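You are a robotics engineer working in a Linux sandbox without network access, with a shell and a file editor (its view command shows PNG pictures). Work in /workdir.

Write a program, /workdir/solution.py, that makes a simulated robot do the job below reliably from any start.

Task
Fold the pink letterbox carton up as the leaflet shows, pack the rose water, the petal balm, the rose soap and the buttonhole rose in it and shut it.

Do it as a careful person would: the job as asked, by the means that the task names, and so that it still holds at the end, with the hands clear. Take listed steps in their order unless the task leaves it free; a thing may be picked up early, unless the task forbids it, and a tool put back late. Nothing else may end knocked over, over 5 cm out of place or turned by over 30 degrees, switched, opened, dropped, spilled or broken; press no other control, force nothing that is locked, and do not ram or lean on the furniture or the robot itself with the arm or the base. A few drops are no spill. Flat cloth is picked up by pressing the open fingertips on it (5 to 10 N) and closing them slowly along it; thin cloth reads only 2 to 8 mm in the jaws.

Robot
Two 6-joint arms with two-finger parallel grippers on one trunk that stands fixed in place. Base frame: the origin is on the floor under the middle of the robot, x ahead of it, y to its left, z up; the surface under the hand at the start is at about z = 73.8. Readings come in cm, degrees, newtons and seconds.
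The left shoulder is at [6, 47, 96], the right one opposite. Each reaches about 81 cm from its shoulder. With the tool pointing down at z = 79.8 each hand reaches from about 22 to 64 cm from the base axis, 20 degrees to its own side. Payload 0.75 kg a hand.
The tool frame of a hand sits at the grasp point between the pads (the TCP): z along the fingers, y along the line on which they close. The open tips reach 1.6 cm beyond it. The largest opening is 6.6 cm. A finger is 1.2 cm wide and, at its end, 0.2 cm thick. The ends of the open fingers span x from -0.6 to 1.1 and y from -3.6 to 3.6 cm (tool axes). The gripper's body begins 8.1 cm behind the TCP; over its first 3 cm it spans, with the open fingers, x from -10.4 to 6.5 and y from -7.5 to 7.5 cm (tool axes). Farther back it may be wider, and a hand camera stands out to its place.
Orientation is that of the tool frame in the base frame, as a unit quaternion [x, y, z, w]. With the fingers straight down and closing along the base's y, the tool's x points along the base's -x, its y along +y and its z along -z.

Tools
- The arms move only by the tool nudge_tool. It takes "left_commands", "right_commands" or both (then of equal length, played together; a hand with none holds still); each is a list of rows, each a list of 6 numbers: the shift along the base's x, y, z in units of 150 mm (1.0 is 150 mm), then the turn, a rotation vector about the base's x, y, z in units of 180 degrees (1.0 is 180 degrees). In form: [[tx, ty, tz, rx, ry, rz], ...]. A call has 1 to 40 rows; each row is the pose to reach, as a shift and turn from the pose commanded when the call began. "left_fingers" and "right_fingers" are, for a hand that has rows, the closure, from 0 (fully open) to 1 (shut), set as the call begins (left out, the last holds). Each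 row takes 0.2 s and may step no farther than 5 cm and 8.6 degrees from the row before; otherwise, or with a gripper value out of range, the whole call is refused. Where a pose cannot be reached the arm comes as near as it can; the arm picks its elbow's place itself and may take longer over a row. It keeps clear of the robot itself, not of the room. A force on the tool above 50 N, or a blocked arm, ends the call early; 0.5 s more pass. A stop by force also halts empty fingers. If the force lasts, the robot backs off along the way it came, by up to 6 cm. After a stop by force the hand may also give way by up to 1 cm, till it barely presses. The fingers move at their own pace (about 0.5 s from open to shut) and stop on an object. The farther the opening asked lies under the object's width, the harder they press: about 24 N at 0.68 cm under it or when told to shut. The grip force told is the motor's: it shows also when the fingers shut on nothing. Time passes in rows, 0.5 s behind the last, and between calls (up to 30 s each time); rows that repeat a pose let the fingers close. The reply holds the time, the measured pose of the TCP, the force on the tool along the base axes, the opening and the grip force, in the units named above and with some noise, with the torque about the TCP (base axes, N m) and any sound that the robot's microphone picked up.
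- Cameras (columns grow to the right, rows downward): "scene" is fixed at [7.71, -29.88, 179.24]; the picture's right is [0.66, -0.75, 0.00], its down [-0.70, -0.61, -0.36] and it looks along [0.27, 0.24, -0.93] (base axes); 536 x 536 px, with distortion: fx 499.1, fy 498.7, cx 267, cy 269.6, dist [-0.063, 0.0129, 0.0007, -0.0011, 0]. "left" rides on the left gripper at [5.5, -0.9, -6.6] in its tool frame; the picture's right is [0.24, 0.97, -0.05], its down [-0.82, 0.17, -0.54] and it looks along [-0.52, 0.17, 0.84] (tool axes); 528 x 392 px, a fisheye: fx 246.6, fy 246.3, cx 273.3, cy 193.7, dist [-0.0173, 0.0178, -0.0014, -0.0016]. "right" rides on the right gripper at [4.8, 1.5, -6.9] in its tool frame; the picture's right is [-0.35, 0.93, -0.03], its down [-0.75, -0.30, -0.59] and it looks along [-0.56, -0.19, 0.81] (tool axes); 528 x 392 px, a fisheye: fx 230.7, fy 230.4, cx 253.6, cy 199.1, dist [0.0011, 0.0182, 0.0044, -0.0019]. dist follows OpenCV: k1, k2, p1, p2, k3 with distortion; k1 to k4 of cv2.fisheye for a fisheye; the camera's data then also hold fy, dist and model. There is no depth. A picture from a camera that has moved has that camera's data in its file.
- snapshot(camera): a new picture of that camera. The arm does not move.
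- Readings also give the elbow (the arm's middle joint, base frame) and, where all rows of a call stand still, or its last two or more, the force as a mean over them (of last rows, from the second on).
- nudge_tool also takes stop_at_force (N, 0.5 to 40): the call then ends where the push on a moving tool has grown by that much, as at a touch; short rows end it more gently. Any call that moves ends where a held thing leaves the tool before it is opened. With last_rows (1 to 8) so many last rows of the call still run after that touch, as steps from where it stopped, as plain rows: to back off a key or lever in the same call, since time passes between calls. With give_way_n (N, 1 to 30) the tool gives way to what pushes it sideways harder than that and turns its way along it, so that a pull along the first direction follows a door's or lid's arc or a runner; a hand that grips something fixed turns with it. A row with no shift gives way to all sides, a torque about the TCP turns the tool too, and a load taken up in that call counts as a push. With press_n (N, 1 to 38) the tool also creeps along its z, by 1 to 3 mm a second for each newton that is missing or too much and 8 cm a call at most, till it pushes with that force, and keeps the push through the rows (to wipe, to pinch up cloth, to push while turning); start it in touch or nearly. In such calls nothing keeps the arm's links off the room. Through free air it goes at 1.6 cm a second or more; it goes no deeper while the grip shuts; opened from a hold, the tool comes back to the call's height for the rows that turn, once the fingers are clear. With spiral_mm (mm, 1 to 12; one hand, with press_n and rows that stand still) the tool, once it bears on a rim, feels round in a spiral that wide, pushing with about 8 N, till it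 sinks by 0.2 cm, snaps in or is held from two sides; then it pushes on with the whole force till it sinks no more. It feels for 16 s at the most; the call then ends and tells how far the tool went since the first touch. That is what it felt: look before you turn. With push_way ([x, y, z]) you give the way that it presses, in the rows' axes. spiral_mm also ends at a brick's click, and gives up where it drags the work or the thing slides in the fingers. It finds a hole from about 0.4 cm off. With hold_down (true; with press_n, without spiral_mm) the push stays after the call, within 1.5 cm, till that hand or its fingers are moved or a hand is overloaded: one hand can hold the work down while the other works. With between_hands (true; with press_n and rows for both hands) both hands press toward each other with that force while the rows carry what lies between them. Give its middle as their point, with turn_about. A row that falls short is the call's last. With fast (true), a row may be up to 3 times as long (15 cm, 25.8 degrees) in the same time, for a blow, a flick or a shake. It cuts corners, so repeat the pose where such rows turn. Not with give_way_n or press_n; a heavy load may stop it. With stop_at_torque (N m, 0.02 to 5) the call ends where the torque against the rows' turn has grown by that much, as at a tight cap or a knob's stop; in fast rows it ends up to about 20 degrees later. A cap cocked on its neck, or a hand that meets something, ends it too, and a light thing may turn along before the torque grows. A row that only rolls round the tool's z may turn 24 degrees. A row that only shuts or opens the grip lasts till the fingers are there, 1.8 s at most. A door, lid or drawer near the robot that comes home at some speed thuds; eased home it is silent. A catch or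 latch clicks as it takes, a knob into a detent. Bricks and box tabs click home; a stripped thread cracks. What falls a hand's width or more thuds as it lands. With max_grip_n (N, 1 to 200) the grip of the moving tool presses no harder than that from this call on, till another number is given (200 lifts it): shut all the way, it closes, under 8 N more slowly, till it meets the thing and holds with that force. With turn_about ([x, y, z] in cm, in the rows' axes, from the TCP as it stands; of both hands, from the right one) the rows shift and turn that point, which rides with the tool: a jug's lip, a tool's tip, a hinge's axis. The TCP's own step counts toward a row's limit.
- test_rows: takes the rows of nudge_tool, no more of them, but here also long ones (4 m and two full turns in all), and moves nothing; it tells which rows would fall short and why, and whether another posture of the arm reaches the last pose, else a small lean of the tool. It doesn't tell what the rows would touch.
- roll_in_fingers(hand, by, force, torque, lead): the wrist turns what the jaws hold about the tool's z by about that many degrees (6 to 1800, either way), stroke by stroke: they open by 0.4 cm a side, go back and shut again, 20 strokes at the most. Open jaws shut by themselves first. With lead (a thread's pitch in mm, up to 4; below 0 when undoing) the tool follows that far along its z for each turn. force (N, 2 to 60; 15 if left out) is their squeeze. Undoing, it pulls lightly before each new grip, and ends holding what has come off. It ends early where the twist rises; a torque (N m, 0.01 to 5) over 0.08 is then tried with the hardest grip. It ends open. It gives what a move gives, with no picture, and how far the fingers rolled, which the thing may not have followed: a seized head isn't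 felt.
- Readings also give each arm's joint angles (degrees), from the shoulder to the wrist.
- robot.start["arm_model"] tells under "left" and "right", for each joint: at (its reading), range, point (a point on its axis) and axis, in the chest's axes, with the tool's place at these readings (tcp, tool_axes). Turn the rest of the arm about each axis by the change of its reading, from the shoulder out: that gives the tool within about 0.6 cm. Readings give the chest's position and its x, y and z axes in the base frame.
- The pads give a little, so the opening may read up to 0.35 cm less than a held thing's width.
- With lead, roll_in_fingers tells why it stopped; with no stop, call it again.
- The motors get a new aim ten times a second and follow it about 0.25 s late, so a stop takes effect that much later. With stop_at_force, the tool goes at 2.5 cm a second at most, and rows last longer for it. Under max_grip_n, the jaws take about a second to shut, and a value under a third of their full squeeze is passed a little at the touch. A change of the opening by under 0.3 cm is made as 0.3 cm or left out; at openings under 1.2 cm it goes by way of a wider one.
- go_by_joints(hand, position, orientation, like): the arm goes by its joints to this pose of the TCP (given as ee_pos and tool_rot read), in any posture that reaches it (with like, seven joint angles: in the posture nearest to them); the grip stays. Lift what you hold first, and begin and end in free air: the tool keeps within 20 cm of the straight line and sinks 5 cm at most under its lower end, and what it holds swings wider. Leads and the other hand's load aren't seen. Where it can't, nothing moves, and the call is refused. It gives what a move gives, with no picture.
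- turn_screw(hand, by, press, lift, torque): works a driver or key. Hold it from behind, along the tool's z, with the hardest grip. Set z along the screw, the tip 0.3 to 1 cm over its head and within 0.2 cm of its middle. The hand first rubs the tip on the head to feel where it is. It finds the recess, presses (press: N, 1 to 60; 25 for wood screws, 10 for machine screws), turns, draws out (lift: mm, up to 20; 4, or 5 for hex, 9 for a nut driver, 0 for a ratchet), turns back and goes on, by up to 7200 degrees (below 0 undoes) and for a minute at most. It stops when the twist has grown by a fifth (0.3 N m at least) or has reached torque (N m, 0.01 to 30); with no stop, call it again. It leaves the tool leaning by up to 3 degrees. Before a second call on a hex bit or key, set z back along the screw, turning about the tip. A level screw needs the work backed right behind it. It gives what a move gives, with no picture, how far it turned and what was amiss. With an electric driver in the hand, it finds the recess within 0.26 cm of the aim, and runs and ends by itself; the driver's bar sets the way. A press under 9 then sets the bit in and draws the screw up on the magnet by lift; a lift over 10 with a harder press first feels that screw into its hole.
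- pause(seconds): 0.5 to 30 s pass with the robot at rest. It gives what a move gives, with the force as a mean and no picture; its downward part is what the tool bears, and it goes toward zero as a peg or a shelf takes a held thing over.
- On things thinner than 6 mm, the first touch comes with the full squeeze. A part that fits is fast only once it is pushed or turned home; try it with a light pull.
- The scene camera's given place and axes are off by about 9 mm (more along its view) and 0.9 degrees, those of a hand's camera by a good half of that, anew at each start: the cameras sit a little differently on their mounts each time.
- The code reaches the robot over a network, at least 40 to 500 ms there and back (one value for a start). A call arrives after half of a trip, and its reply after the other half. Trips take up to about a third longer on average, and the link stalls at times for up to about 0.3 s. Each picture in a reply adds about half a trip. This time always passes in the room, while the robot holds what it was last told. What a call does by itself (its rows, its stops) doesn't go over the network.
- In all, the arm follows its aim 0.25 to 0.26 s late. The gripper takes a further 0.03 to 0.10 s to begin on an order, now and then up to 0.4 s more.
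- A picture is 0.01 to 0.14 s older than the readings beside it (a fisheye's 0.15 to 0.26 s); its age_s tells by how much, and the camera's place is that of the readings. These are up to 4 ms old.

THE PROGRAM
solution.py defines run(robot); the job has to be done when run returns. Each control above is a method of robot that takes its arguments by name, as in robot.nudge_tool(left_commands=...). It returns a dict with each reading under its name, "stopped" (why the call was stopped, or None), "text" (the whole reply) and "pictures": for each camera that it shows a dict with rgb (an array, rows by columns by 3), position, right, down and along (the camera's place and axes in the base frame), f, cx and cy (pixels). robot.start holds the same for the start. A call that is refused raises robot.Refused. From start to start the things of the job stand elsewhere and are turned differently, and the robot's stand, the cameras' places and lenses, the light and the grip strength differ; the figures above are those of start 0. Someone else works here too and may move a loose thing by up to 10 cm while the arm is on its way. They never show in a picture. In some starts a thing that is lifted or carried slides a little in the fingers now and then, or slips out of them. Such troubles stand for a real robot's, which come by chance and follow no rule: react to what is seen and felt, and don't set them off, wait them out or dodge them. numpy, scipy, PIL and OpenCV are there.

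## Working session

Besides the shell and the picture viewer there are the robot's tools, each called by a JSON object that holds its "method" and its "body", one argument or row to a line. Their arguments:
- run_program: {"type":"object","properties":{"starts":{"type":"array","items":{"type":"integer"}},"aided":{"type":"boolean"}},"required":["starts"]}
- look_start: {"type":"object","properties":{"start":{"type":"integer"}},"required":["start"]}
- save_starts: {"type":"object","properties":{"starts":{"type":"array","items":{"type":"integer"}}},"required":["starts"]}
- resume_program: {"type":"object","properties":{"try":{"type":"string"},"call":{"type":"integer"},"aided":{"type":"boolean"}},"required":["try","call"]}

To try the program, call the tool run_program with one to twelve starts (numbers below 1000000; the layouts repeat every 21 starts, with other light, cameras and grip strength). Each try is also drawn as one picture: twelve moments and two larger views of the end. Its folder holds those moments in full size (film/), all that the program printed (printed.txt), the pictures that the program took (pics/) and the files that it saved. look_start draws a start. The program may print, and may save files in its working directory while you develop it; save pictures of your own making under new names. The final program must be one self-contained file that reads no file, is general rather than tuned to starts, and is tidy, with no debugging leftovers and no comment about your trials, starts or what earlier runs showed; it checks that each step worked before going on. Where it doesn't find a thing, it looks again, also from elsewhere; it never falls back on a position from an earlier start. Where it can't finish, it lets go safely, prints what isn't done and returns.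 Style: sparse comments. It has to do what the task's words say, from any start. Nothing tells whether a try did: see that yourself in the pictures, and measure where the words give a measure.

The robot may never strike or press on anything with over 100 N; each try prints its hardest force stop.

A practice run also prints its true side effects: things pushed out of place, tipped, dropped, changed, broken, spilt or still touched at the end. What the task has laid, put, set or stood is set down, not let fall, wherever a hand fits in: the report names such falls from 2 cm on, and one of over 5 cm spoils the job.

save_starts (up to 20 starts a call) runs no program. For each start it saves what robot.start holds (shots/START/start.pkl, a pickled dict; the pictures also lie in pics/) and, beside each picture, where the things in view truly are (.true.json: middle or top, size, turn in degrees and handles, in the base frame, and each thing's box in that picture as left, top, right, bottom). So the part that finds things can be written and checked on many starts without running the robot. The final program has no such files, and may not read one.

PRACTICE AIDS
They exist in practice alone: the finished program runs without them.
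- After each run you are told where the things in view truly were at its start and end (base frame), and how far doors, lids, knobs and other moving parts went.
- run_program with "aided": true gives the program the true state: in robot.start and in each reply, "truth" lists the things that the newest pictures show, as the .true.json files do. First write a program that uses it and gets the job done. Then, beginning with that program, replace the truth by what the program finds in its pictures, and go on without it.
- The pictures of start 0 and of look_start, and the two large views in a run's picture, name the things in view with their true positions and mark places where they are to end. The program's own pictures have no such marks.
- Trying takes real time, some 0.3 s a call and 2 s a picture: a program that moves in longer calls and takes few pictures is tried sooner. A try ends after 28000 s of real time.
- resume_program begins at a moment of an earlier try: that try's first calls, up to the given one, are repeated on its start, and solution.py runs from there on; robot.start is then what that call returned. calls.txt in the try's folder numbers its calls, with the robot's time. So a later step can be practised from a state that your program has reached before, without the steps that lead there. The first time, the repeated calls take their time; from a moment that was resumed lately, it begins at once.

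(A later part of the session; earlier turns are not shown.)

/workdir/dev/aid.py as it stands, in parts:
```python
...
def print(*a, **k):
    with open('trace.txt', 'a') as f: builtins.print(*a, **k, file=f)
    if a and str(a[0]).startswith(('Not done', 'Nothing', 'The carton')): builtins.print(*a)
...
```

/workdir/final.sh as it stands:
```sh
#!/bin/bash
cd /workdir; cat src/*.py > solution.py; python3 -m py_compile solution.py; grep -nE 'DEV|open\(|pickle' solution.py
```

View /workdir/v/m114_packed.png

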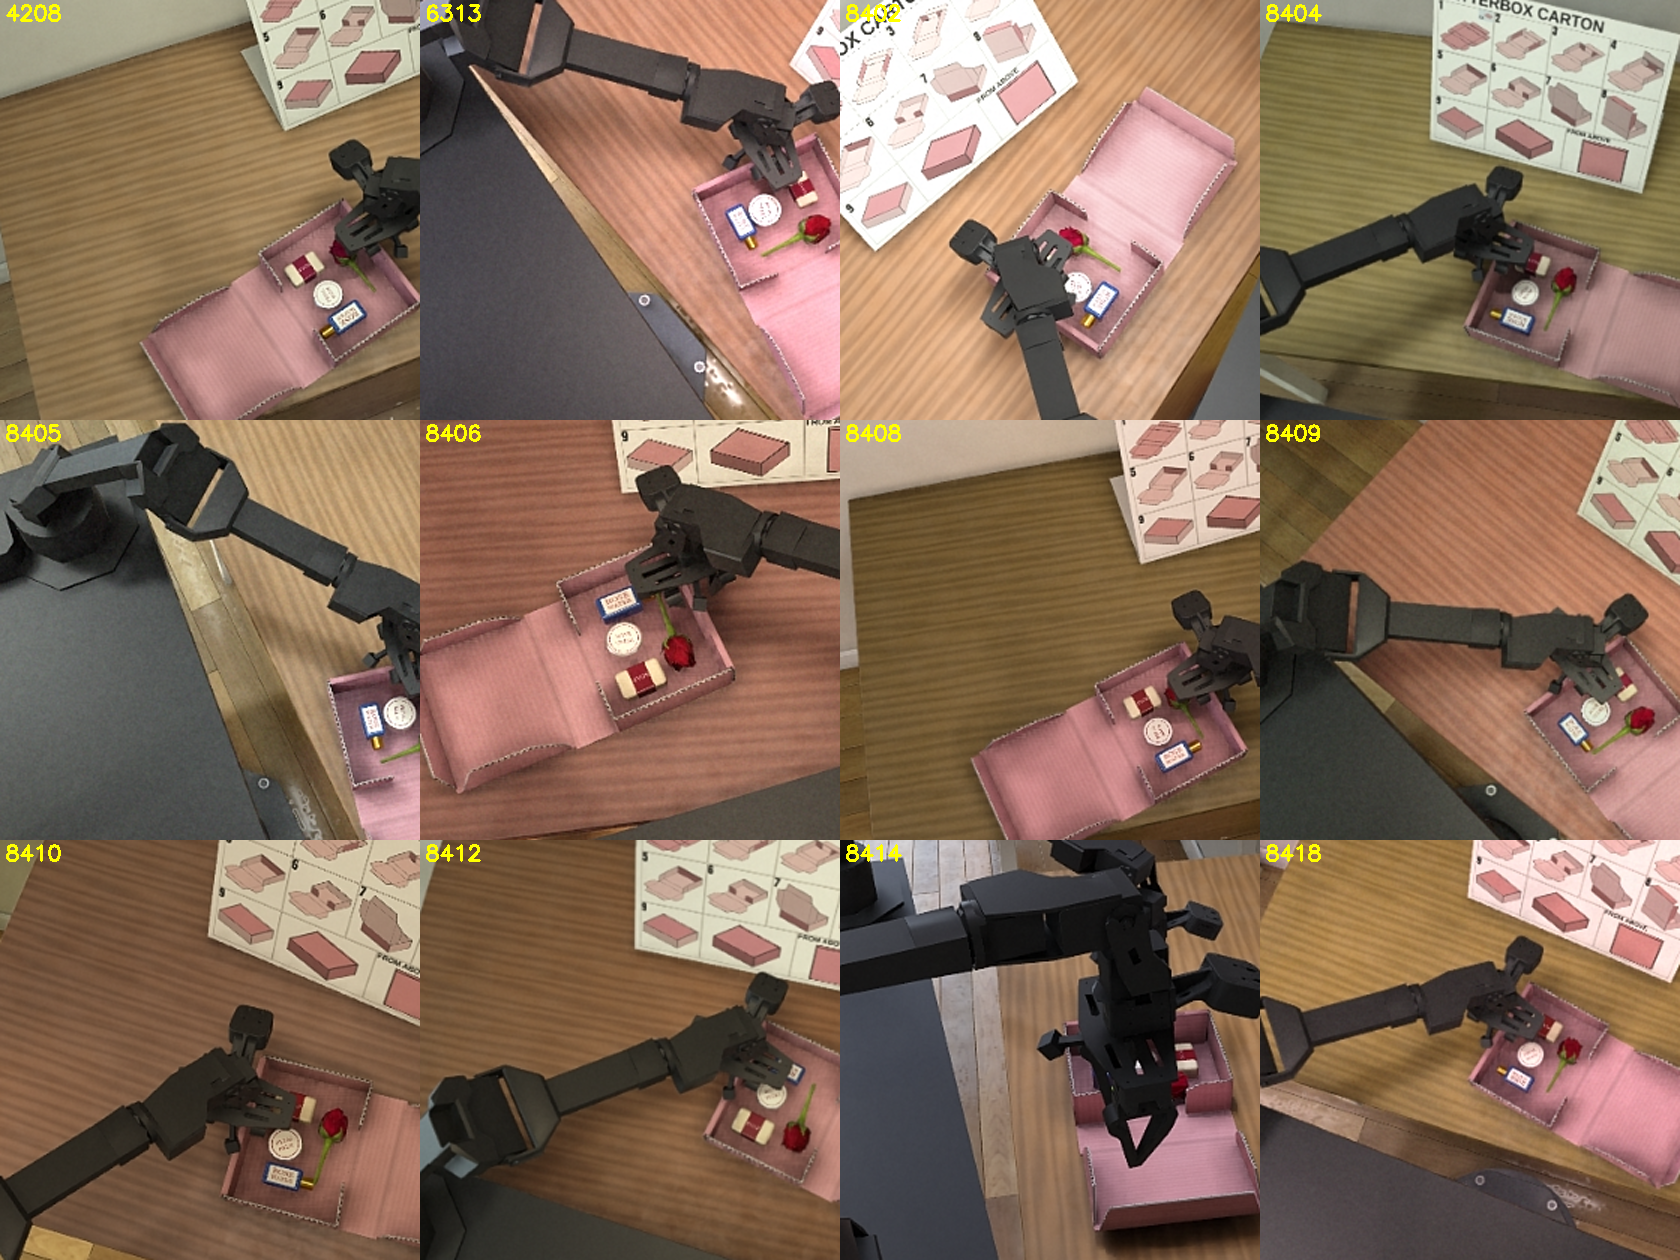

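```bash
cd /workdir; for s in 8409 8405 8410; do echo == $s; grep -n -B2 -A2 pause runs/114_start$s/calls.txt | cut -c1-140; done; cat dev/peek.py; cat src/h_*.py | head -330
```

```text
== 8409
236-236 493.2 s nudge_tool
237-237 495.9 s nudge_tool
238:238 500.5 s pause
239:239 505.0 s pause
240:240 509.6 s pause
241-241 510.7 s nudge_tool
242-242 512.9 s nudge_tool
243:243 519.5 s pause
244-244 523.2 s nudge_tool
245-245 523.3 s snapshot
== 8405
289-289 618.9 s nudge_tool
290-290 621.1 s nudge_tool
291:291 625.8 s pause
292-292 627.0 s nudge_tool
293-293 629.2 s nudge_tool
294:294 635.9 s pause
295-295 639.7 s nudge_tool
296-296 639.8 s snapshot
== 8410
244-244 562.6 s nudge_tool
245-245 565.0 s nudge_tool
246:246 571.8 s pause
247-247 576.1 s nudge_tool
248-248 576.4 s snapshot
def run(robot):
    s = robot.start
    print({k: s[k] for k in s if k.startswith('right_') and k.split('_')[1] in ('ee', 'tool', 'ft', 'opening', 'finger')})
    for cam in ('right', 'scene'):
        r = robot.snapshot(camera=cam)
        print([t for t in r.get('truth', []) if 'buttonhole' in str(t)][:1])
# ---------------------------------------------------------------- working on the carton

FLAT = Carton((0, 0, 0), 0)


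class Hand:
    """An arm at work. Its waypoints (place, axes, push) are given in the carton's frame."""

    def __init__(self, job, name):
        self.job, self.name, self.arm = job, name, job.rig.arms[name]
        self.holds = None

    @property
    def other(self):
        return self.job.hands[HANDS[self.name == HANDS[0]]]

    def here(self, up=0.0, back=0.0, push=(0, 0, 0)):
        p, R = self.arm.aim
        return *self.job.carton.to_local(p + up * UP - back * R[:, 2], R), vec(*push)

    def move(self, *path, jaws=None, grip=None, other=None, braced=False, **options):
        """Go along the path. The other hand may follow a path of its own, or brace the carton against the pushes."""
        c = self.job.carton
        if braced:
            other = [self.other.here(push=(-push[0], -push[1], self.other.arm.force[2])) for _, _, push in path]
        paths = {hand.name: [(*c.to_base(p, R), c.R @ push) for p, R, push in way] for hand, way in ((self, path), (self.other, other)) if way}
        if jaws is not None:
            options['fingers'] = {self.name: 1 - min(jaws, OPEN) / OPEN}
        if jaws is not None or grip:
            options['max_grip_n'] = grip or 200
        why = self.job.rig.move(paths, **{'step': 1, **options})
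        if why:
            raise Missed(why)

    def travel(self, goal, *path, height=9.0, step=2.5, **options):
        c = self.job.carton
        route = self.arm.route(c.to_base(*goal[:2]), c.origin[2] + height)
        self.move(*[self.job.fixed(*pose) for pose in route], *path, step=step, **options)
        if self.arm.lag[2] > 2.2:
            raise Missed('the hand has come down on something')

    def pinch(self, least=0.1, most=0.6, grip=None):
        self.move(self.here(), jaws=0, grip=grip, rest=6 if grip else 3)
        if not least < self.arm.opening < most:
            raise Missed(f'the jaws shut to {self.arm.opening} cm')
        self.arm.grips = True

    def ease_grip(self, grip):
        """Lessen the squeeze; where the gripper leaves so small a change out, by way of a wider opening."""
        self.move(self.here(), jaws=0, grip=grip, rest=3)
        for _ in range(3):
            if self.arm.squeeze > grip + 3:
                self.move(self.here(), jaws=self.arm.opening + 0.4, rest=2)
                self.move(self.here(), jaws=0, grip=grip + 1, rest=10)

    def let_go(self, jaws, *path, step=1.5):
        self.move(*[self.here()] * 3, *path, jaws=jaws, step=step)

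    def hold_down(self, point, R, force=30):
        """Press the carton on the table with the open fingertips."""
        if self.holds == point:
            return
        self.release()
        self.travel(tip_at(point + 2.5 * UP, R), jaws=OPEN)
        self.job.confirm()
        self.holds = point
        self.move(tip_at(point + 0.7 * UP, R), tip_at(point + 0.6 * UP, R, push=-0.5 * force * UP), step=0.7)
        self.move(self.here(push=-np.clip(1.5 * force - self.arm.load, 0.5 * force, 1.2 * force) * UP))

    def hold_front_wall(self, x=0.0):
        if self.holds == 'wall':
            return
        self.release()
        self.travel(self.job.tip((x, -7.8, 7)), jaws=3.5)
        self.job.confirm()
        self.move(self.job.tip((x, -7.8, 3.4)))
        self.holds = 'wall'
        self.pinch(0.6, 1.2)

    def release(self, jaws=3.0):
        """Stop holding the carton and rise clear of it."""
        if self.holds:
            self.move(self.here(push=3 * UP))
            self.let_go(jaws if self.holds == 'wall' else OPEN, self.here(up=7))
        self.holds = None

    def park(self):
        self.release()
        try:
            if np.linalg.norm(self.arm.aim[0] - parked(self.name)[0]) > 1:
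                self.travel(self.job.fixed(*parked(self.name)), height=18, step=4, jaws=OPEN)
        except Missed:
            self.back_off()
            self.job.rig.go(self.name, parked(self.name))

    def back_off(self, wider=OPEN):
        """Let go, get into free air whatever has happened, and make the commanded pose known again."""
        rig, arm, self.holds = self.job.rig, self.arm, None
        p, R = arm.pose
        if p[2] < self.job.carton.origin[2] + 26:
            rig.move({self.name: (p, R)})
            rig.move({self.name: (p, R)}, fingers={self.name: max(0, 1 - (arm.opening + wider) / OPEN)}, max_grip_n=200, rest=3)
            p = p + 4 * unit(UP - R[:, 2]) + 6 * UP
            rig.move({self.name: [(p - 6 * UP, R), (p, R)]}, step=1.5)
        if not rig.go(self.name, within_reach(self.name, (p + UP, R), 57)):
            rig.go(self.name, parked(self.name))


class Job:
    """What is known about the work, and what its steps share."""

    def __init__(self, rig, carton):
        self.rig, self.carton, self.views = rig, carton, []
        self.gifts, self.taken, self.packed, self.failed_grips = {}, {}, set(), []
        self.near = 1 if cos(carton.yaw) < 0 else -1
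        self.hands = {name: Hand(self, name) for name in HANDS}
        self.fore, self.rear = (self.hands[name] for name in HANDS[::self.near])

    def angle(self, *creases):
        return sum(self.carton.angles[name] for name in creases)

    def axes(self, z):
        """Tool axes with the fingers along z and the hand camera on the robot's side."""
        return frame(z, self.near * X)

    def tip(self, point, tilt=0.0, finger=0.0, push=(0, 0, 0)):
        """Waypoint with the fingers tipped toward the lid, for the fingertip that stands that far toward the lid."""
        return tip_at(vec(*point), self.axes(lean(Y, tilt)), -self.near * finger, push)

    def fixed(self, p, R, push=(0, 0, 0)):
        """Waypoint for a pose and a push in the base frame."""
        return *self.carton.to_local(p, R), vec(*push) @ self.carton.R

    def look(self, *outcomes, moved=2):
        """See where the carton is and how the creases stand that are expected at about these angles."""
        self.views = [self.rig.view(camera) for camera in ('scene', *HANDS)]
        trust = [1] + [0.4 if hand.holds else 1 for hand in self.hands.values()]
        for reach in sorted({moved, 12}):
            carton = track(self.views, trust, self.carton, outcomes or [{}], reach)
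            if Sight(self.views[0]).agreement(carton) > 0.4:
                break
        self.carton = carton

    def confirm(self):
        """Make sure that the carton has stayed in its place while a hand was on its way."""
        before, views = self.carton, self.views
        self.look()
        self.views = views
        if self.carton.apart(before) > 1:
            raise Missed('the carton has been moved')

    def look_around(self):
        """Clear the view and see where the carton and the gifts are, if need be from other places."""
        for hand in self.hands.values():
            hand.release()
        for hand in self.hands.values():
            hand.park()
        self.look()
        *middle, table = self.carton.origin
        self.gifts = find_gifts(self.views, table)
        if self.packed:
            inside = find_gifts(self.views, table, (vec(*middle) - 9, vec(*middle) + 9), lenience=0.25)
            self.gifts |= {name: inside[name] for name in self.packed & set(inside)}
        for hand in self.hands.values():
            for x, y in ((38, 8), (48, 30), (45, 55), (28, 64), (28, 22)):
                if len(self.packed | set(self.gifts)) < len(GIFTS):
                    hand.travel(self.fixed(*parked(hand.name, x, y)), step=4)
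                    self.gifts = find_gifts([self.rig.view(hand.name), self.rig.view('scene')], table) | self.gifts
            hand.park()

    def back_off(self, wider=OPEN):
        """Free the hands; one that holds the carton keeps it down till the other is clear."""
        hands = sorted(self.hands.values(), key=lambda hand: bool(hand.holds) + isinstance(hand.holds, tuple))
        if hands[1].holds:
            self.rig.move({hands[1].name: (*hands[1].arm.pose, -15 * UP)})
        for hand in hands:
            hand.back_off(wider)

    def insist(self, what, act, done, *outcomes, tries=7, moved=2):
        """Attempt a step, ever more firmly, until it is seen to be done."""
        for attempt in range(tries):
            try:
                act(min(attempt, 3))
            except Missed as why:
                print(f'{what}: {why}')
                self.back_off()
            self.look(*outcomes, moved=moved)
            if done():
                return
        raise Failed(f'could not {what}')

    def until(self, what, remaining, act, rounds=10):
        """Deal with the gifts that are seen to remain until there are none; one that keeps failing goes last."""
        failures = []
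        for _ in range(rounds):
            names = remaining()
            if not names:
                return
            try:
                for name in sorted(names, key=lambda name: failures.count(name) // 2):
                    act(name)
            except Missed as why:
                print(f'{what}: {why}')
                failures.append(name)
                self.back_off(wider=2)
        raise Failed(f'could not {what}')
```

```bash
cd /workdir && cat > dev/peek.py <<'P'
def run(robot):
    s = robot.start
    print({k: s[k] for k in s if k.endswith(('force', 'opening', 'heard'))})
    for cam in ('left', 'right', 'scene'):
        robot.snapshot(camera=cam)
P
cp dev/peek.py solution.py
```

```text
(no output)
```

{"method": "resume_program", "body": {
  "try": "114_start8409",
  "call": 243
}}

```text
start 8409: the program ran to its end; ended at 520 s after 3 calls; force stops 0; side effects: giftbox roll is still touched; picture: runs/115_start8409/film.png
truly, at the start (base frame, cm): pink letterbox carton middle [42.8, -3.1, 74.4], turned 163.0 degrees; rose water middle [53.7, 34.4, 75.5], turned -56.0 degrees; pink letterbox carton inside top [42.7, -3.2, 74.5], turned 163.0 degrees; petal balm middle [45.5, -41.1, 75.3], turned 11.0 degrees; rose soap middle [30.5, 31.4, 75.3], turned 170.0 degrees; buttonhole rose middle [58.3, -35.6, 77.0], turned -98.0 degrees; pink letterbox carton right front ear middle [33.6, 10.9, 74.4], turned to -0.0 degrees (shut 90.0, open 0.0); pink letterbox carton right side middle [30.5, 0.6, 74.4], turned to 0.0 degrees (shut 90.0, open 0.0); pink letterbox carton front wall middle [45.9, 7.3, 74.4], turned to -0.0 degrees (shut 90.0, open 0.0); pink letterbox carton wall top middle [46.8, 10.2, 74.4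], turned to -0.0 degrees (shut 90.0, open 0.0); pink letterbox carton right lid wing middle [25.4, -20.2, 74.4], turned to 0.0 degrees (shut 90.0, open 0.0); pink letterbox carton inner wall middle [47.6, 13.0, 74.4], turned to -0.0 degrees (shut 90.0, open 0.0); pink letterbox carton right back ear middle [27.4, -9.7, 74.4], turned to 0.0 degrees (shut 90.0, open 0.0); pink letterbox carton lid middle [36.7, -23.3, 74.4], turned to 0.0 degrees (shut 90.0, open 0.0); pink letterbox carton back wall middle [39.7, -13.4, 74.4], turned to -0.0 degrees (shut 90.0, open 0.0); pink letterbox carton lid flap middle [33.9, -32.7, 74.4], turned to 0.0 degrees (shut 90.0, open 0.0)
truly, at the end (base frame, cm): pink letterbox carton middle [43.4, 5.8, 74.4], turned 178.0 degrees; rose water middle [53.7, 34.4, 75.5], turned -56.0 degrees; pink letterbox carton inside top [43.4, 5.7, 74.5], turned 178.0 degrees; petal balm middle [45.5, -41.1, 75.3], turned 11.0 degrees; rose soap middle [30.5, 31.4, 75.3], turned 170.0 degrees; buttonhole rose middle [58.3, -35.6, 77.0], turned -98.0 degrees; pink letterbox carton wall top middle [43.7, 13.7, 79.7], turned to 80.8 degrees (shut 90.0, open 0.0); pink letterbox carton inner wall middle [43.7, 13.3, 77.2], turned to 98.3 degrees (shut 90.0, open 0.0); pink letterbox carton front wall middle [43.8, 14.0, 77.0], turned to 89.6 degrees (shut 90.0, open 0.0); pink letterbox carton right side middle [33.3, 6.2, 77.0], turned to 89.5 degrees (shut 90.0, open 0.0); pink letterbox carton left side middle [53.6, 5.4, 77.0], turned to 88.8 degrees (shut 90.0, open 0.0); pink letterbox carton right back ear middle [31.0, -3.7, 77.0], turned to -40.4 degrees (shut 90.0, open 0.0); pink letterbox carton left back ear middle [54.9, -4.9, 77.0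], turned to -34.9 degrees (shut 90.0, open 0.0); pink letterbox carton back wall middle [43.0, -5.0, 74.4], turned to -0.1 degrees (shut 90.0, open 0.0); leaflet middle [78.2, 9.5, 87.5], turned -83.0 degrees; pink letterbox carton lid middle [42.6, -15.3, 74.4], turned to 0.1 degrees (shut 90.0, open 0.0)
truly, parts that move: pink letterbox carton right front ear turns from 90 (shut) to 0 (open) degrees: -0 at the start, -67 to 148.3 on the way, 89.6 at the end; pink letterbox carton right side turns from 90 (shut) to 0 (open) degrees: 0 at the start, 0 to 159.7 on the way, 89.5 at the end; pink letterbox carton front wall turns from 90 (shut) to 0 (open) degrees: -0 at the start, -0 to 91.1 on the way, 89.6 at the end; pink letterbox carton wall top turns from 90 (shut) to 0 (open) degrees: -0 at the start, -0 to 80.8 on the way, 80.8 at the end; pink letterbox carton right lid wing turns from 90 (shut) to 0 (open) degrees: 0 at the start, 0 to 0 on the way, 0 at the end; pink letterbox carton inner wall turns from 90 (shut) to 0 (open) degrees: -0 at the start, -0 to 126.6 on the way, 98.3 at the end; pink letterbox carton right back ear turns from 90 (shut) to 0 (open) degrees: 0 at the start, -74.2 to 1.4 on the way, -40.4 at the end; pink letterbox carton lid turns from 90 (shut) to 0 (open) degrees: 0 at the start, -0.2 to 0.1 on the way, 0.1 at the end
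{'left_ft_force': [2.0, -1.5, -3.8], 'left_mean force': [2.81, -1.94, -4.29], 'left_opening': 3.01, 'left_finger_force': 0.1, 'right_ft_force': [-3.1, -1.8, 28.0], 'right_mean force': [-3.27, -1.4, 28.13], 'right_opening': 0.0, 'right_finger_force': 19.7}
```

```bash
cd /workdir && cp dev/clean114.py solution.py; ls runs/115_start8409/pics; python3 - <<'P'
import glob,cv2,numpy as np
d='runs/115_start8409/pics/'
fs=sorted(glob.glob(d+'*.png'))[-3:]
T=[cv2.resize(cv2.imread(f),None,fx=1.6,fy=1.6,interpolation=cv2.INTER_CUBIC) for f in fs[:2]]
cv2.imwrite('v/p115.png',np.hstack(T))
P
```

```text
285_left.json
285_left.png
286_right.json
286_right.png
287_scene.json
287_scene.png
```

View /workdir/v/p115.png

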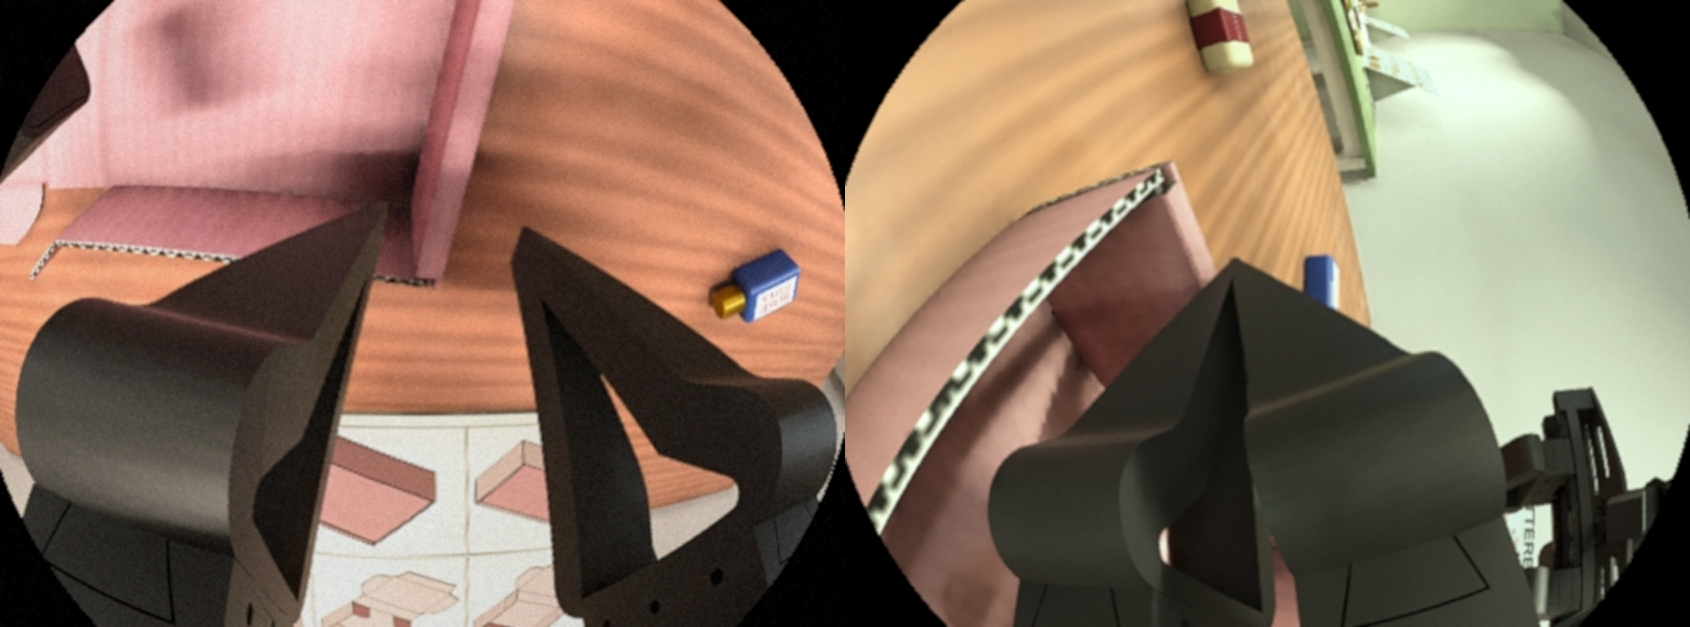

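View /workdir/runs/115_start8409/film.png

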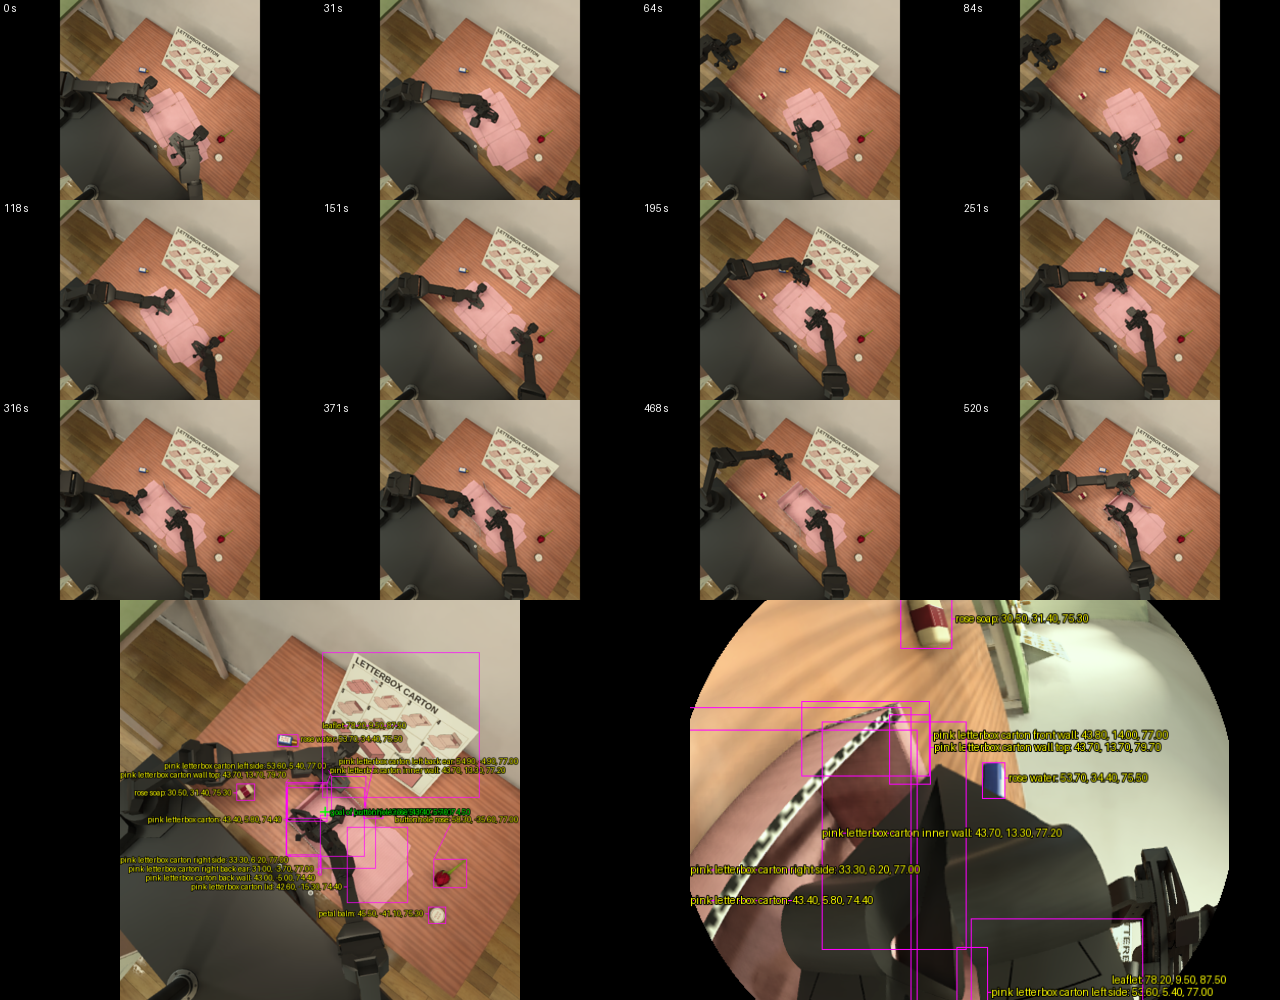

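```bash
cd /workdir && cat > dev/peek2.py <<'P'
import numpy as np
def run(robot):
    def tell(what, r):
        out = {}
        for cam in ('left',):
            for t in robot.snapshot(camera=cam).get('truth', []):
                n = t.get('name', '')
                if any(k in n for k in ('wall top', 'inner wall', 'front wall')):
                    out[n[-10:]] = {k: v for k, v in t.items() if k not in ('name', 'box', 'size', 'middle', 'handles')}
        print(what, r['right_ee_pos'], r['right_tool_rot'], r['right_ft_force'], r.get('heard'), r['stopped'], out)
    tell('start', robot.start)
    tell('pause', robot.pause(seconds=10))
    def go(*pts, n=5):
        rows, last = [], np.zeros(6)
        for p in pts:
            p = np.array(p, float) / [15, 15, 15, 180, 180, 180]
            rows += [(last + (p - last) * (k + 1) / n).tolist() for k in range(n)]
            last = p
        return robot.nudge_tool(right_commands=rows + [rows[-1]] * 8)
    tell('up', go([0, 0, 6, 0, 0, 0]))
    tell('out 1', go([0, 1, 0, 0, 0, 0], [0, 1, -3, 0, 0, 0], [0, 1, -6, 0, 0, 0]))
    tell('pause', robot.pause(seconds=5))
    tell('up', go([0, 0, 6, 0, 0, 0]))
    tell('pause', robot.pause(seconds=20))
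P
cp dev/peek2.py solution.py
```

```text
(no output)
```

{"method": "resume_program", "body": {
  "try": "114_start8409",
  "call": 243,
  "aided": true
}}

```text
start 8409: the program ran to its end; ended at 568 s after 13 calls; force stops 0; side effects: giftbox roll is still touched; picture: runs/116_start8409/film.png
truly, at the start (base frame, cm): pink letterbox carton middle [42.8, -3.1, 74.4], turned 163.0 degrees; rose water middle [53.7, 34.4, 75.5], turned -56.0 degrees; pink letterbox carton inside top [42.7, -3.2, 74.5], turned 163.0 degrees; petal balm middle [45.5, -41.1, 75.3], turned 11.0 degrees; rose soap middle [30.5, 31.4, 75.3], turned 170.0 degrees; buttonhole rose middle [58.3, -35.6, 77.0], turned -98.0 degrees; pink letterbox carton right front ear middle [33.6, 10.9, 74.4], turned to -0.0 degrees (shut 90.0, open 0.0); pink letterbox carton right side middle [30.5, 0.6, 74.4], turned to 0.0 degrees (shut 90.0, open 0.0); pink letterbox carton front wall middle [45.9, 7.3, 74.4], turned to -0.0 degrees (shut 90.0, open 0.0); pink letterbox carton wall top middle [46.8, 10.2, 74.4], turned to -0.0 degrees (shut 90.0, open 0.0); pink letterbox carton right lid wing middle [25.4, -20.2, 74.4], turned to 0.0 degrees (shut 90.0, open 0.0); pink letterbox carton inner wall middle [47.6, 13.0, 74.4], turned to -0.0 degrees (shut 90.0, open 0.0); pink letterbox carton right back ear middle [27.4, -9.7, 74.4], turned to 0.0 degrees (shut 90.0, open 0.0); pink letterbox carton lid middle [36.7, -23.3, 74.4], turned to 0.0 degrees (shut 90.0, open 0.0); pink letterbox carton back wall middle [39.7, -13.4, 74.4], turned to -0.0 degrees (shut 90.0, open 0.0); pink letterbox carton lid flap middle [33.9, -32.7, 74.4], turned to 0.0 degrees (shut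 90.0, open 0.0)
truly, at the end (base frame, cm): pink letterbox carton middle [43.3, 5.3, 74.4], turned 178.0 degrees; rose water middle [53.7, 34.4, 75.5], turned -56.0 degrees; pink letterbox carton inside top [43.3, 5.1, 74.5], turned 178.0 degrees; petal balm middle [45.5, -41.1, 75.3], turned 11.0 degrees; rose soap middle [30.5, 31.4, 75.3], turned 170.0 degrees; buttonhole rose middle [58.3, -35.6, 77.0], turned -98.0 degrees; pink letterbox carton right front ear middle [36.4, 13.4, 77.0], turned to 90.0 degrees (shut 90.0, open 0.0); pink letterbox carton wall top middle [43.6, 13.1, 79.7], turned to 85.6 degrees (shut 90.0, open 0.0); pink letterbox carton inner wall middle [43.6, 12.7, 77.1], turned to 93.6 degrees (shut 90.0, open 0.0); pink letterbox carton front wall middle [43.6, 13.4, 77.0], turned to 90.5 degrees (shut 90.0, open 0.0); pink letterbox carton right side middle [33.1, 5.7, 77.0], turned to 89.5 degrees (shut 90.0, open 0.0); pink letterbox carton left side middle [53.5, 4.9, 77.0], turned to 89.1 degrees (shut 90.0, open 0.0); pink letterbox carton right back ear middle [30.8, -4.2, 77.0], turned to -40.4 degrees (shut 90.0, open 0.0); pink letterbox carton back wall middle [42.8, -5.5, 74.4], turned to 0.0 degrees (shut 90.0, open 0.0); pink letterbox carton left back ear middle [54.7, -5.4, 77.0], turned to -34.9 degrees (shut 90.0, open 0.0); leaflet middle [78.2, 9.5, 87.5], turned -83.0 degrees
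truly, parts that move: pink letterbox carton right front ear turns from 90 (shut) to 0 (open) degrees: -0 at the start, -0 to 90.8 on the way, 90 at the end; pink letterbox carton right side turns from 90 (shut) to 0 (open) degrees: 0 at the start, 0 to 89.5 on the way, 89.5 at the end; pink letterbox carton front wall turns from 90 (shut) to 0 (open) degrees: -0 at the start, -0 to 90.5 on the way, 90.5 at the end; pink letterbox carton wall top turns from 90 (shut) to 0 (open) degrees: -0 at the start, -0 to 85.6 on the way, 85.6 at the end; pink letterbox carton right lid wing turns from 90 (shut) to 0 (open) degrees: 0 at the start, 0 to 0 on the way, 0 at the end; pink letterbox carton inner wall turns from 90 (shut) to 0 (open) degrees: -0 at the start, -0 to 98.3 on the way, 93.6 at the end; pink letterbox carton right back ear turns from 90 (shut) to 0 (open) degrees: 0 at the start, -40.4 to 0 on the way, -40.4 at the end; pink letterbox carton lid turns from 90 (shut) to 0 (open) degrees: 0 at the start, 0 to 0 on the way, 0 at the end
s': [1.0, -0.03, 0.0], 'pivot': [43.1, 11.9, 79.7], 'now': 93.6, 'shut_open': [90.0, 0.0]}, 'front wall': {'centre': [43.1, 12.6, 77.0], 'moves': 'turns', 'axis': [1.0, -0.03, 0.0], 'pivot': [43.1, 12.6, 74.4], 'now': 90.5, 'shut_open': [90.0, 0.0]}}
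out 1 [36.31, 14.58, 80.46] [-0.004, 0.827, 0.563, 0.012] [-13.8, -19.6, 35.9] None None {'n wall top': {'centre': [43.8, 14.4, 79.7], 'moves': 'turns', 'axis': [1.0, -0.04, 0.0], 'pivot': [43.9, 14.7, 79.6], 'now': 85.6, 'shut_open': [90.0, 0.0]}, 'inner wall': {'centre': [43.8, 13.6, 77.2], 'moves': 'turns', 'axis': [1.0, -0.04, 0.0], 'pivot': [43.8, 14.1, 79.7], 'now': 93.6, 'shut_open': [90.0, 0.0]}, 'front wall': {'centre': [43.8, 14.2, 77.0], 'moves': 'turns', 'axis': [1.0, -0.04, 0.0], 'pivot': [43.8, 13.7, 74.3], 'now': 89.3, 'shut_open': [90.0, 0.0]}}
pause [36.36, 14.64, 80.45] [-0.003, 0.826, 0.564, 0.013] [-8.5, -11.9, 33.0] None None {'n wall top': {'centre': [43.9, 14.4, 79.7], 'moves': 'turns', 'axis': [1.0, -0.05, 0.0], 'pivot': [43.9, 14.8, 79.6], 'now': 85.6, 'shut_open': [90.0, 0.0]}, 'inner wall': {'centre': [43.9, 13.6, 77.2], 'moves': 'turns', 'axis': [1.0, -0.05, 0.0], 'pivot': [43.9, 14.1, 79.7], 'now': 93.6, 'shut_open': [90.0, 0.0]}, 'front wall': {'centre': [43.9, 14.3, 77.0], 'moves': 'turns', 'axis': [1.0, -0.05, 0.0], 'pivot': [43.9, 13.8, 74.4], 'now': 89.4, 'shut_open': [90.0, 0.0]}}
up [36.17, 13.11, 80.5] [0.004, 0.847, 0.531, 0.004] [7.4, 9.3, 4.7] None None {'n wall top': {'centre': [43.6, 13.1, 79.7], 'moves': 'turns', 'axis': [1.0, -0.04, 0.0], 'pivot': [43.6, 13.4, 79.7], 'now': 85.6, 'shut_open': [90.0, 0.0]}, 'inner wall': {'centre': [43.6, 12.7, 77.1], 'moves': 'turns', 'axis': [1.0, -0.04, 0.0], 'pivot': [43.6, 12.7, 79.7], 'now': 93.6, 'shut_open': [90.0, 0.0]}, 'front wall': {'centre': [43.6, 13.4, 77.0], 'moves': 'turns', 'axis': [1.0, -0.04, 0.0], 'pivot': [43.6, 13.5, 74.4], 'now': 90.5, 'shut_open': [90.0, 0.0]}}
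pause [36.15, 13.1, 80.5] [0.002, 0.848, 0.531, 0.005] [5.5, 7.4, 5.5] None None {'n wall top': {'centre': [43.6, 13.1, 79.7], 'moves': 'turns', 'axis': [1.0, -0.04, 0.0], 'pivot': [43.6, 13.4, 79.7], 'now': 85.6, 'shut_open': [90.0, 0.0]}, 'inner wall': {'centre': [43.6, 12.7, 77.1], 'moves': 'turns', 'axis': [1.0, -0.04, 0.0], 'pivot': [43.6, 12.7, 79.7], 'now': 93.6, 'shut_open': [90.0, 0.0]}, 'front wall': {'centre': [43.6, 13.4, 77.0], 'moves': 'turns', 'axis': [1.0, -0.04, 0.0], 'pivot': [43.6, 13.5, 74.4], 'now': 90.5, 'shut_open': [90.0, 0.0]}}
```

```bash
cd /workdir && cp dev/clean114.py solution.py
```

```text
(no output)
```

```bash
cd /workdir && sed -E "s/\{'centre[^}]*'now': ([-0-9.]+)[^}]*\}/\1/g" runs/116_start8409/printed.txt
```

```text
start [36.18, 13.92, 80.49] [-0.007, 0.823, 0.568, 0.011] [-3.1, -1.8, 28.0] None None {'n wall top': 80.8, 'inner wall': 98.3, 'front wall': 89.6}
pause [36.19, 13.91, 80.49] [-0.007, 0.823, 0.568, 0.011] [-3.6, -0.4, 28.8] None None {'n wall top': 81.2, 'inner wall': 97.9, 'front wall': 89.7}
up [35.66, 12.24, 80.49] [-0.001, 0.847, 0.531, 0.002] [6.7, 12.6, 2.9] None None {'n wall top': 85.6, 'inner wall': 93.6, 'front wall': 90.5}
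out 1 [36.31, 14.58, 80.46] [-0.004, 0.827, 0.563, 0.012] [-13.8, -19.6, 35.9] None None {'n wall top': 85.6, 'inner wall': 93.6, 'front wall': 89.3}
pause [36.36, 14.64, 80.45] [-0.003, 0.826, 0.564, 0.013] [-8.5, -11.9, 33.0] None None {'n wall top': 85.6, 'inner wall': 93.6, 'front wall': 89.4}
up [36.17, 13.11, 80.5] [0.004, 0.847, 0.531, 0.004] [7.4, 9.3, 4.7] None None {'n wall top': 85.6, 'inner wall': 93.6, 'front wall': 90.5}
pause [36.15, 13.1, 80.5] [0.002, 0.848, 0.531, 0.005] [5.5, 7.4, 5.5] None None {'n wall top': 85.6, 'inner wall': 93.6, 'front wall': 90.5}
```

```bash
cd /workdir; ls src; cat src/c_*.py | head -260
```

```text
a_geometry.py
b_carton.py
c_blank.py
d_arms.py
e_calibrate.py
f_track.py
g_gifts.py
g_grips.py
h_job.py
i_fold.py
j_pack.py
k_shut.py
l_run.py
# ---------------------------------------------------------------- finding the flat blank

def robot_mask(view):
    """Where the picture shows the black robot or nothing."""
    red = cv2.blur(view.rgb[..., 0], (3, 3))
    dark = (red < 0.3 * np.percentile(red, 97)).astype(np.uint8)
    size = 11 if view.fisheye else 5
    return cv2.dilate(cv2.morphologyEx(dark, cv2.MORPH_OPEN, np.ones((size, size))), np.ones((size - 2, size - 2)))


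def find_blank(view, table):
    """Coarse pose of the blank, by matching its outline with a top view of the table."""
    xs, ys = np.arange(-10, 100, 0.5), np.arange(-85, 85, 0.5)
    ground = np.stack([*np.meshgrid(xs, ys), np.full((len(ys), len(xs)), table)], -1)
    pixels = view.project(ground)
    top = np.log(sample(cv2.GaussianBlur(view.rgb, (0, 0), 1), pixels) + 12)
    seen = cv2.erode(1 - sample(robot_mask(view), pixels, 1, True), np.ones((7, 7)))
    tone = cv2.GaussianBlur(top @ np.float32([1, -2, 1.6]), (0, 0), 1)
    slope = np.dstack([cv2.Sobel(tone, cv2.CV_32F, 1, 0), cv2.Sobel(tone, cv2.CV_32F, 0, 1)])
    slope *= (seen / np.maximum(np.linalg.norm(slope, axis=2), 0.6))[..., None]
    best = (-1, None)
    for yaw in range(0, 360, 2):
        R = rot(UP, yaw)
        cell = np.round(2 * EDGE_AT[~EDGE_CREASE] @ R.T).astype(int) + 72
        pattern = np.zeros((145, 145, 2), np.float32)
        np.add.at(pattern, (cell[:, 1], cell[:, 0]), -(EDGE_OUT[~EDGE_CREASE] @ R.T)[:, :2])
        _, score, _, (i, j) = cv2.minMaxLoc(cv2.matchTemplate(slope, pattern, cv2.TM_CCORR) / len(cell))
        if score > best[0]:
            best = (score, Carton((xs[i + 72], ys[j + 72], table), yaw))
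    return best


def fit_camera(view, carton, about, start=np.zeros(6), spans=(30, 30, 20, 12, 8, 5, 3, 3)):
    """Shift and turn of the camera that lay the flat blank's outline on the picture, its information and its support."""
    tone = cv2.GaussianBlur(view.rgb @ np.float32([0.3, 0, 0.7]), (0, 0), 0.7)
    mask = robot_mask(view)
    P, N, _ = (a[~EDGE_CREASE] for a in carton.edges())
    prior = np.diag(np.repeat([1.5, 4.0], 3) ** -2.0)
    x = start.copy()
    for span in spans:
        cam = view.moved(x[:3], x[3:], about)
        Q = P + UP * HALF * np.where(((cam.p - P) * N).sum(1) > 0, -1, 1)[:, None]
        uv = cam.project(Q)
        n = (cam.project(Q + 0.05 * np.cross(UP, N)) - uv)[:, ::-1] * [1, -1]
        n /= np.linalg.norm(n, axis=1, keepdims=True) + 1e-9
        n *= np.sign(((cam.project(Q + 0.05 * N) - uv) * n).sum(1))[:, None]
        s = np.arange(-span - 1, span + 1.01, 0.5)
        line = uv[:, None] + s[:, None] * n[:, None]
        profile, hidden = sample(tone, line), sample(mask, line, 1, True) > 0
        drop = (profile[:, :-4] - profile[:, 4:]) * ~(hidden[:, :-4] | hidden[:, 4:])
        k = (drop * np.exp(-0.5 * (s[2:-2] / span) ** 2)).argmax(1).clip(1, len(s) - 6)
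        a, b, c = (drop[np.arange(len(k)), k + j] for j in (-1, 0, 1))
        found = uv + n * (s[k + 2] + 0.5 * np.clip(0.5 * (a - c) / np.minimum(a - 2 * b + c, -1e-3), -1, 1))[:, None]
        ok = b > 0.07 * np.percentile(tone, 97)

        def miss(x):
            return ((view.moved(x[:3], x[3:], about).project(Q[ok]) - found[ok]) * n[ok]).sum(1)

        for _ in range(3):
            r = miss(x)
            J = np.stack([(miss(x + 1e-3 * e) - r) / 1e-3 for e in np.eye(6)], 1)
            w = 1 / (max(0.6, span / 5) ** 2 + r * r)
            information = J.T @ (J * w[:, None]) + prior
            x = x - np.linalg.solve(information, J.T @ (w * r) + prior @ x)
    visible = ~hidden[:, len(s) // 2]
    return x, information, (abs(miss(x)) < 1.5).sum() / max(visible.sum(), 100)
```

```bash
cd /workdir && cat build.sh final.sh dev/exp.py; cat dev/ed.py
```

```text
#!/bin/bash
cd /workdir; cat src/*.py dev/devtail.py dev/aid.py dev/exp.py > solution.py; python3 -m py_compile solution.py
#!/bin/bash
cd /workdir; cat src/*.py > solution.py; python3 -m py_compile solution.py; grep -nE 'DEV|open\(|pickle' solution.py
run = full_run
_tv = Hand.travel
def _travel(self, *a, **k):
    try: _tv(self, *a, **k)
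    finally:
        if self.arm.lag[2] > 1.0: print('LAG', DEV['n'], DEV.get('what'), self.arm.lag.round(1))
Hand.travel = _travel
_ap = approach
def approach(job, name, goal, dragged):
    r = _ap(job, name, goal, dragged)
    if name == ROSE: print('GRIP', DEV['n'], r[1], dragged, 'over', round(r[2][:, 2] @ vec(cos(job.gifts[name][1]), sin(job.gifts[name][1]), 0), 2), 'roll', r[2][2, 1].round(2))
    return r
import os; os.chdir('/workdir')
def rep(f,a,b):
    s=open(f).read(); assert s.count(a)==1,(f,a,s.count(a)); open(f,'w').write(s.replace(a,b))
def between(f,a,b,new):
    s=open(f).read(); i=s.index(a); j=s.index(b,i); open(f,'w').write(s[:i]+new+s[j:])
```

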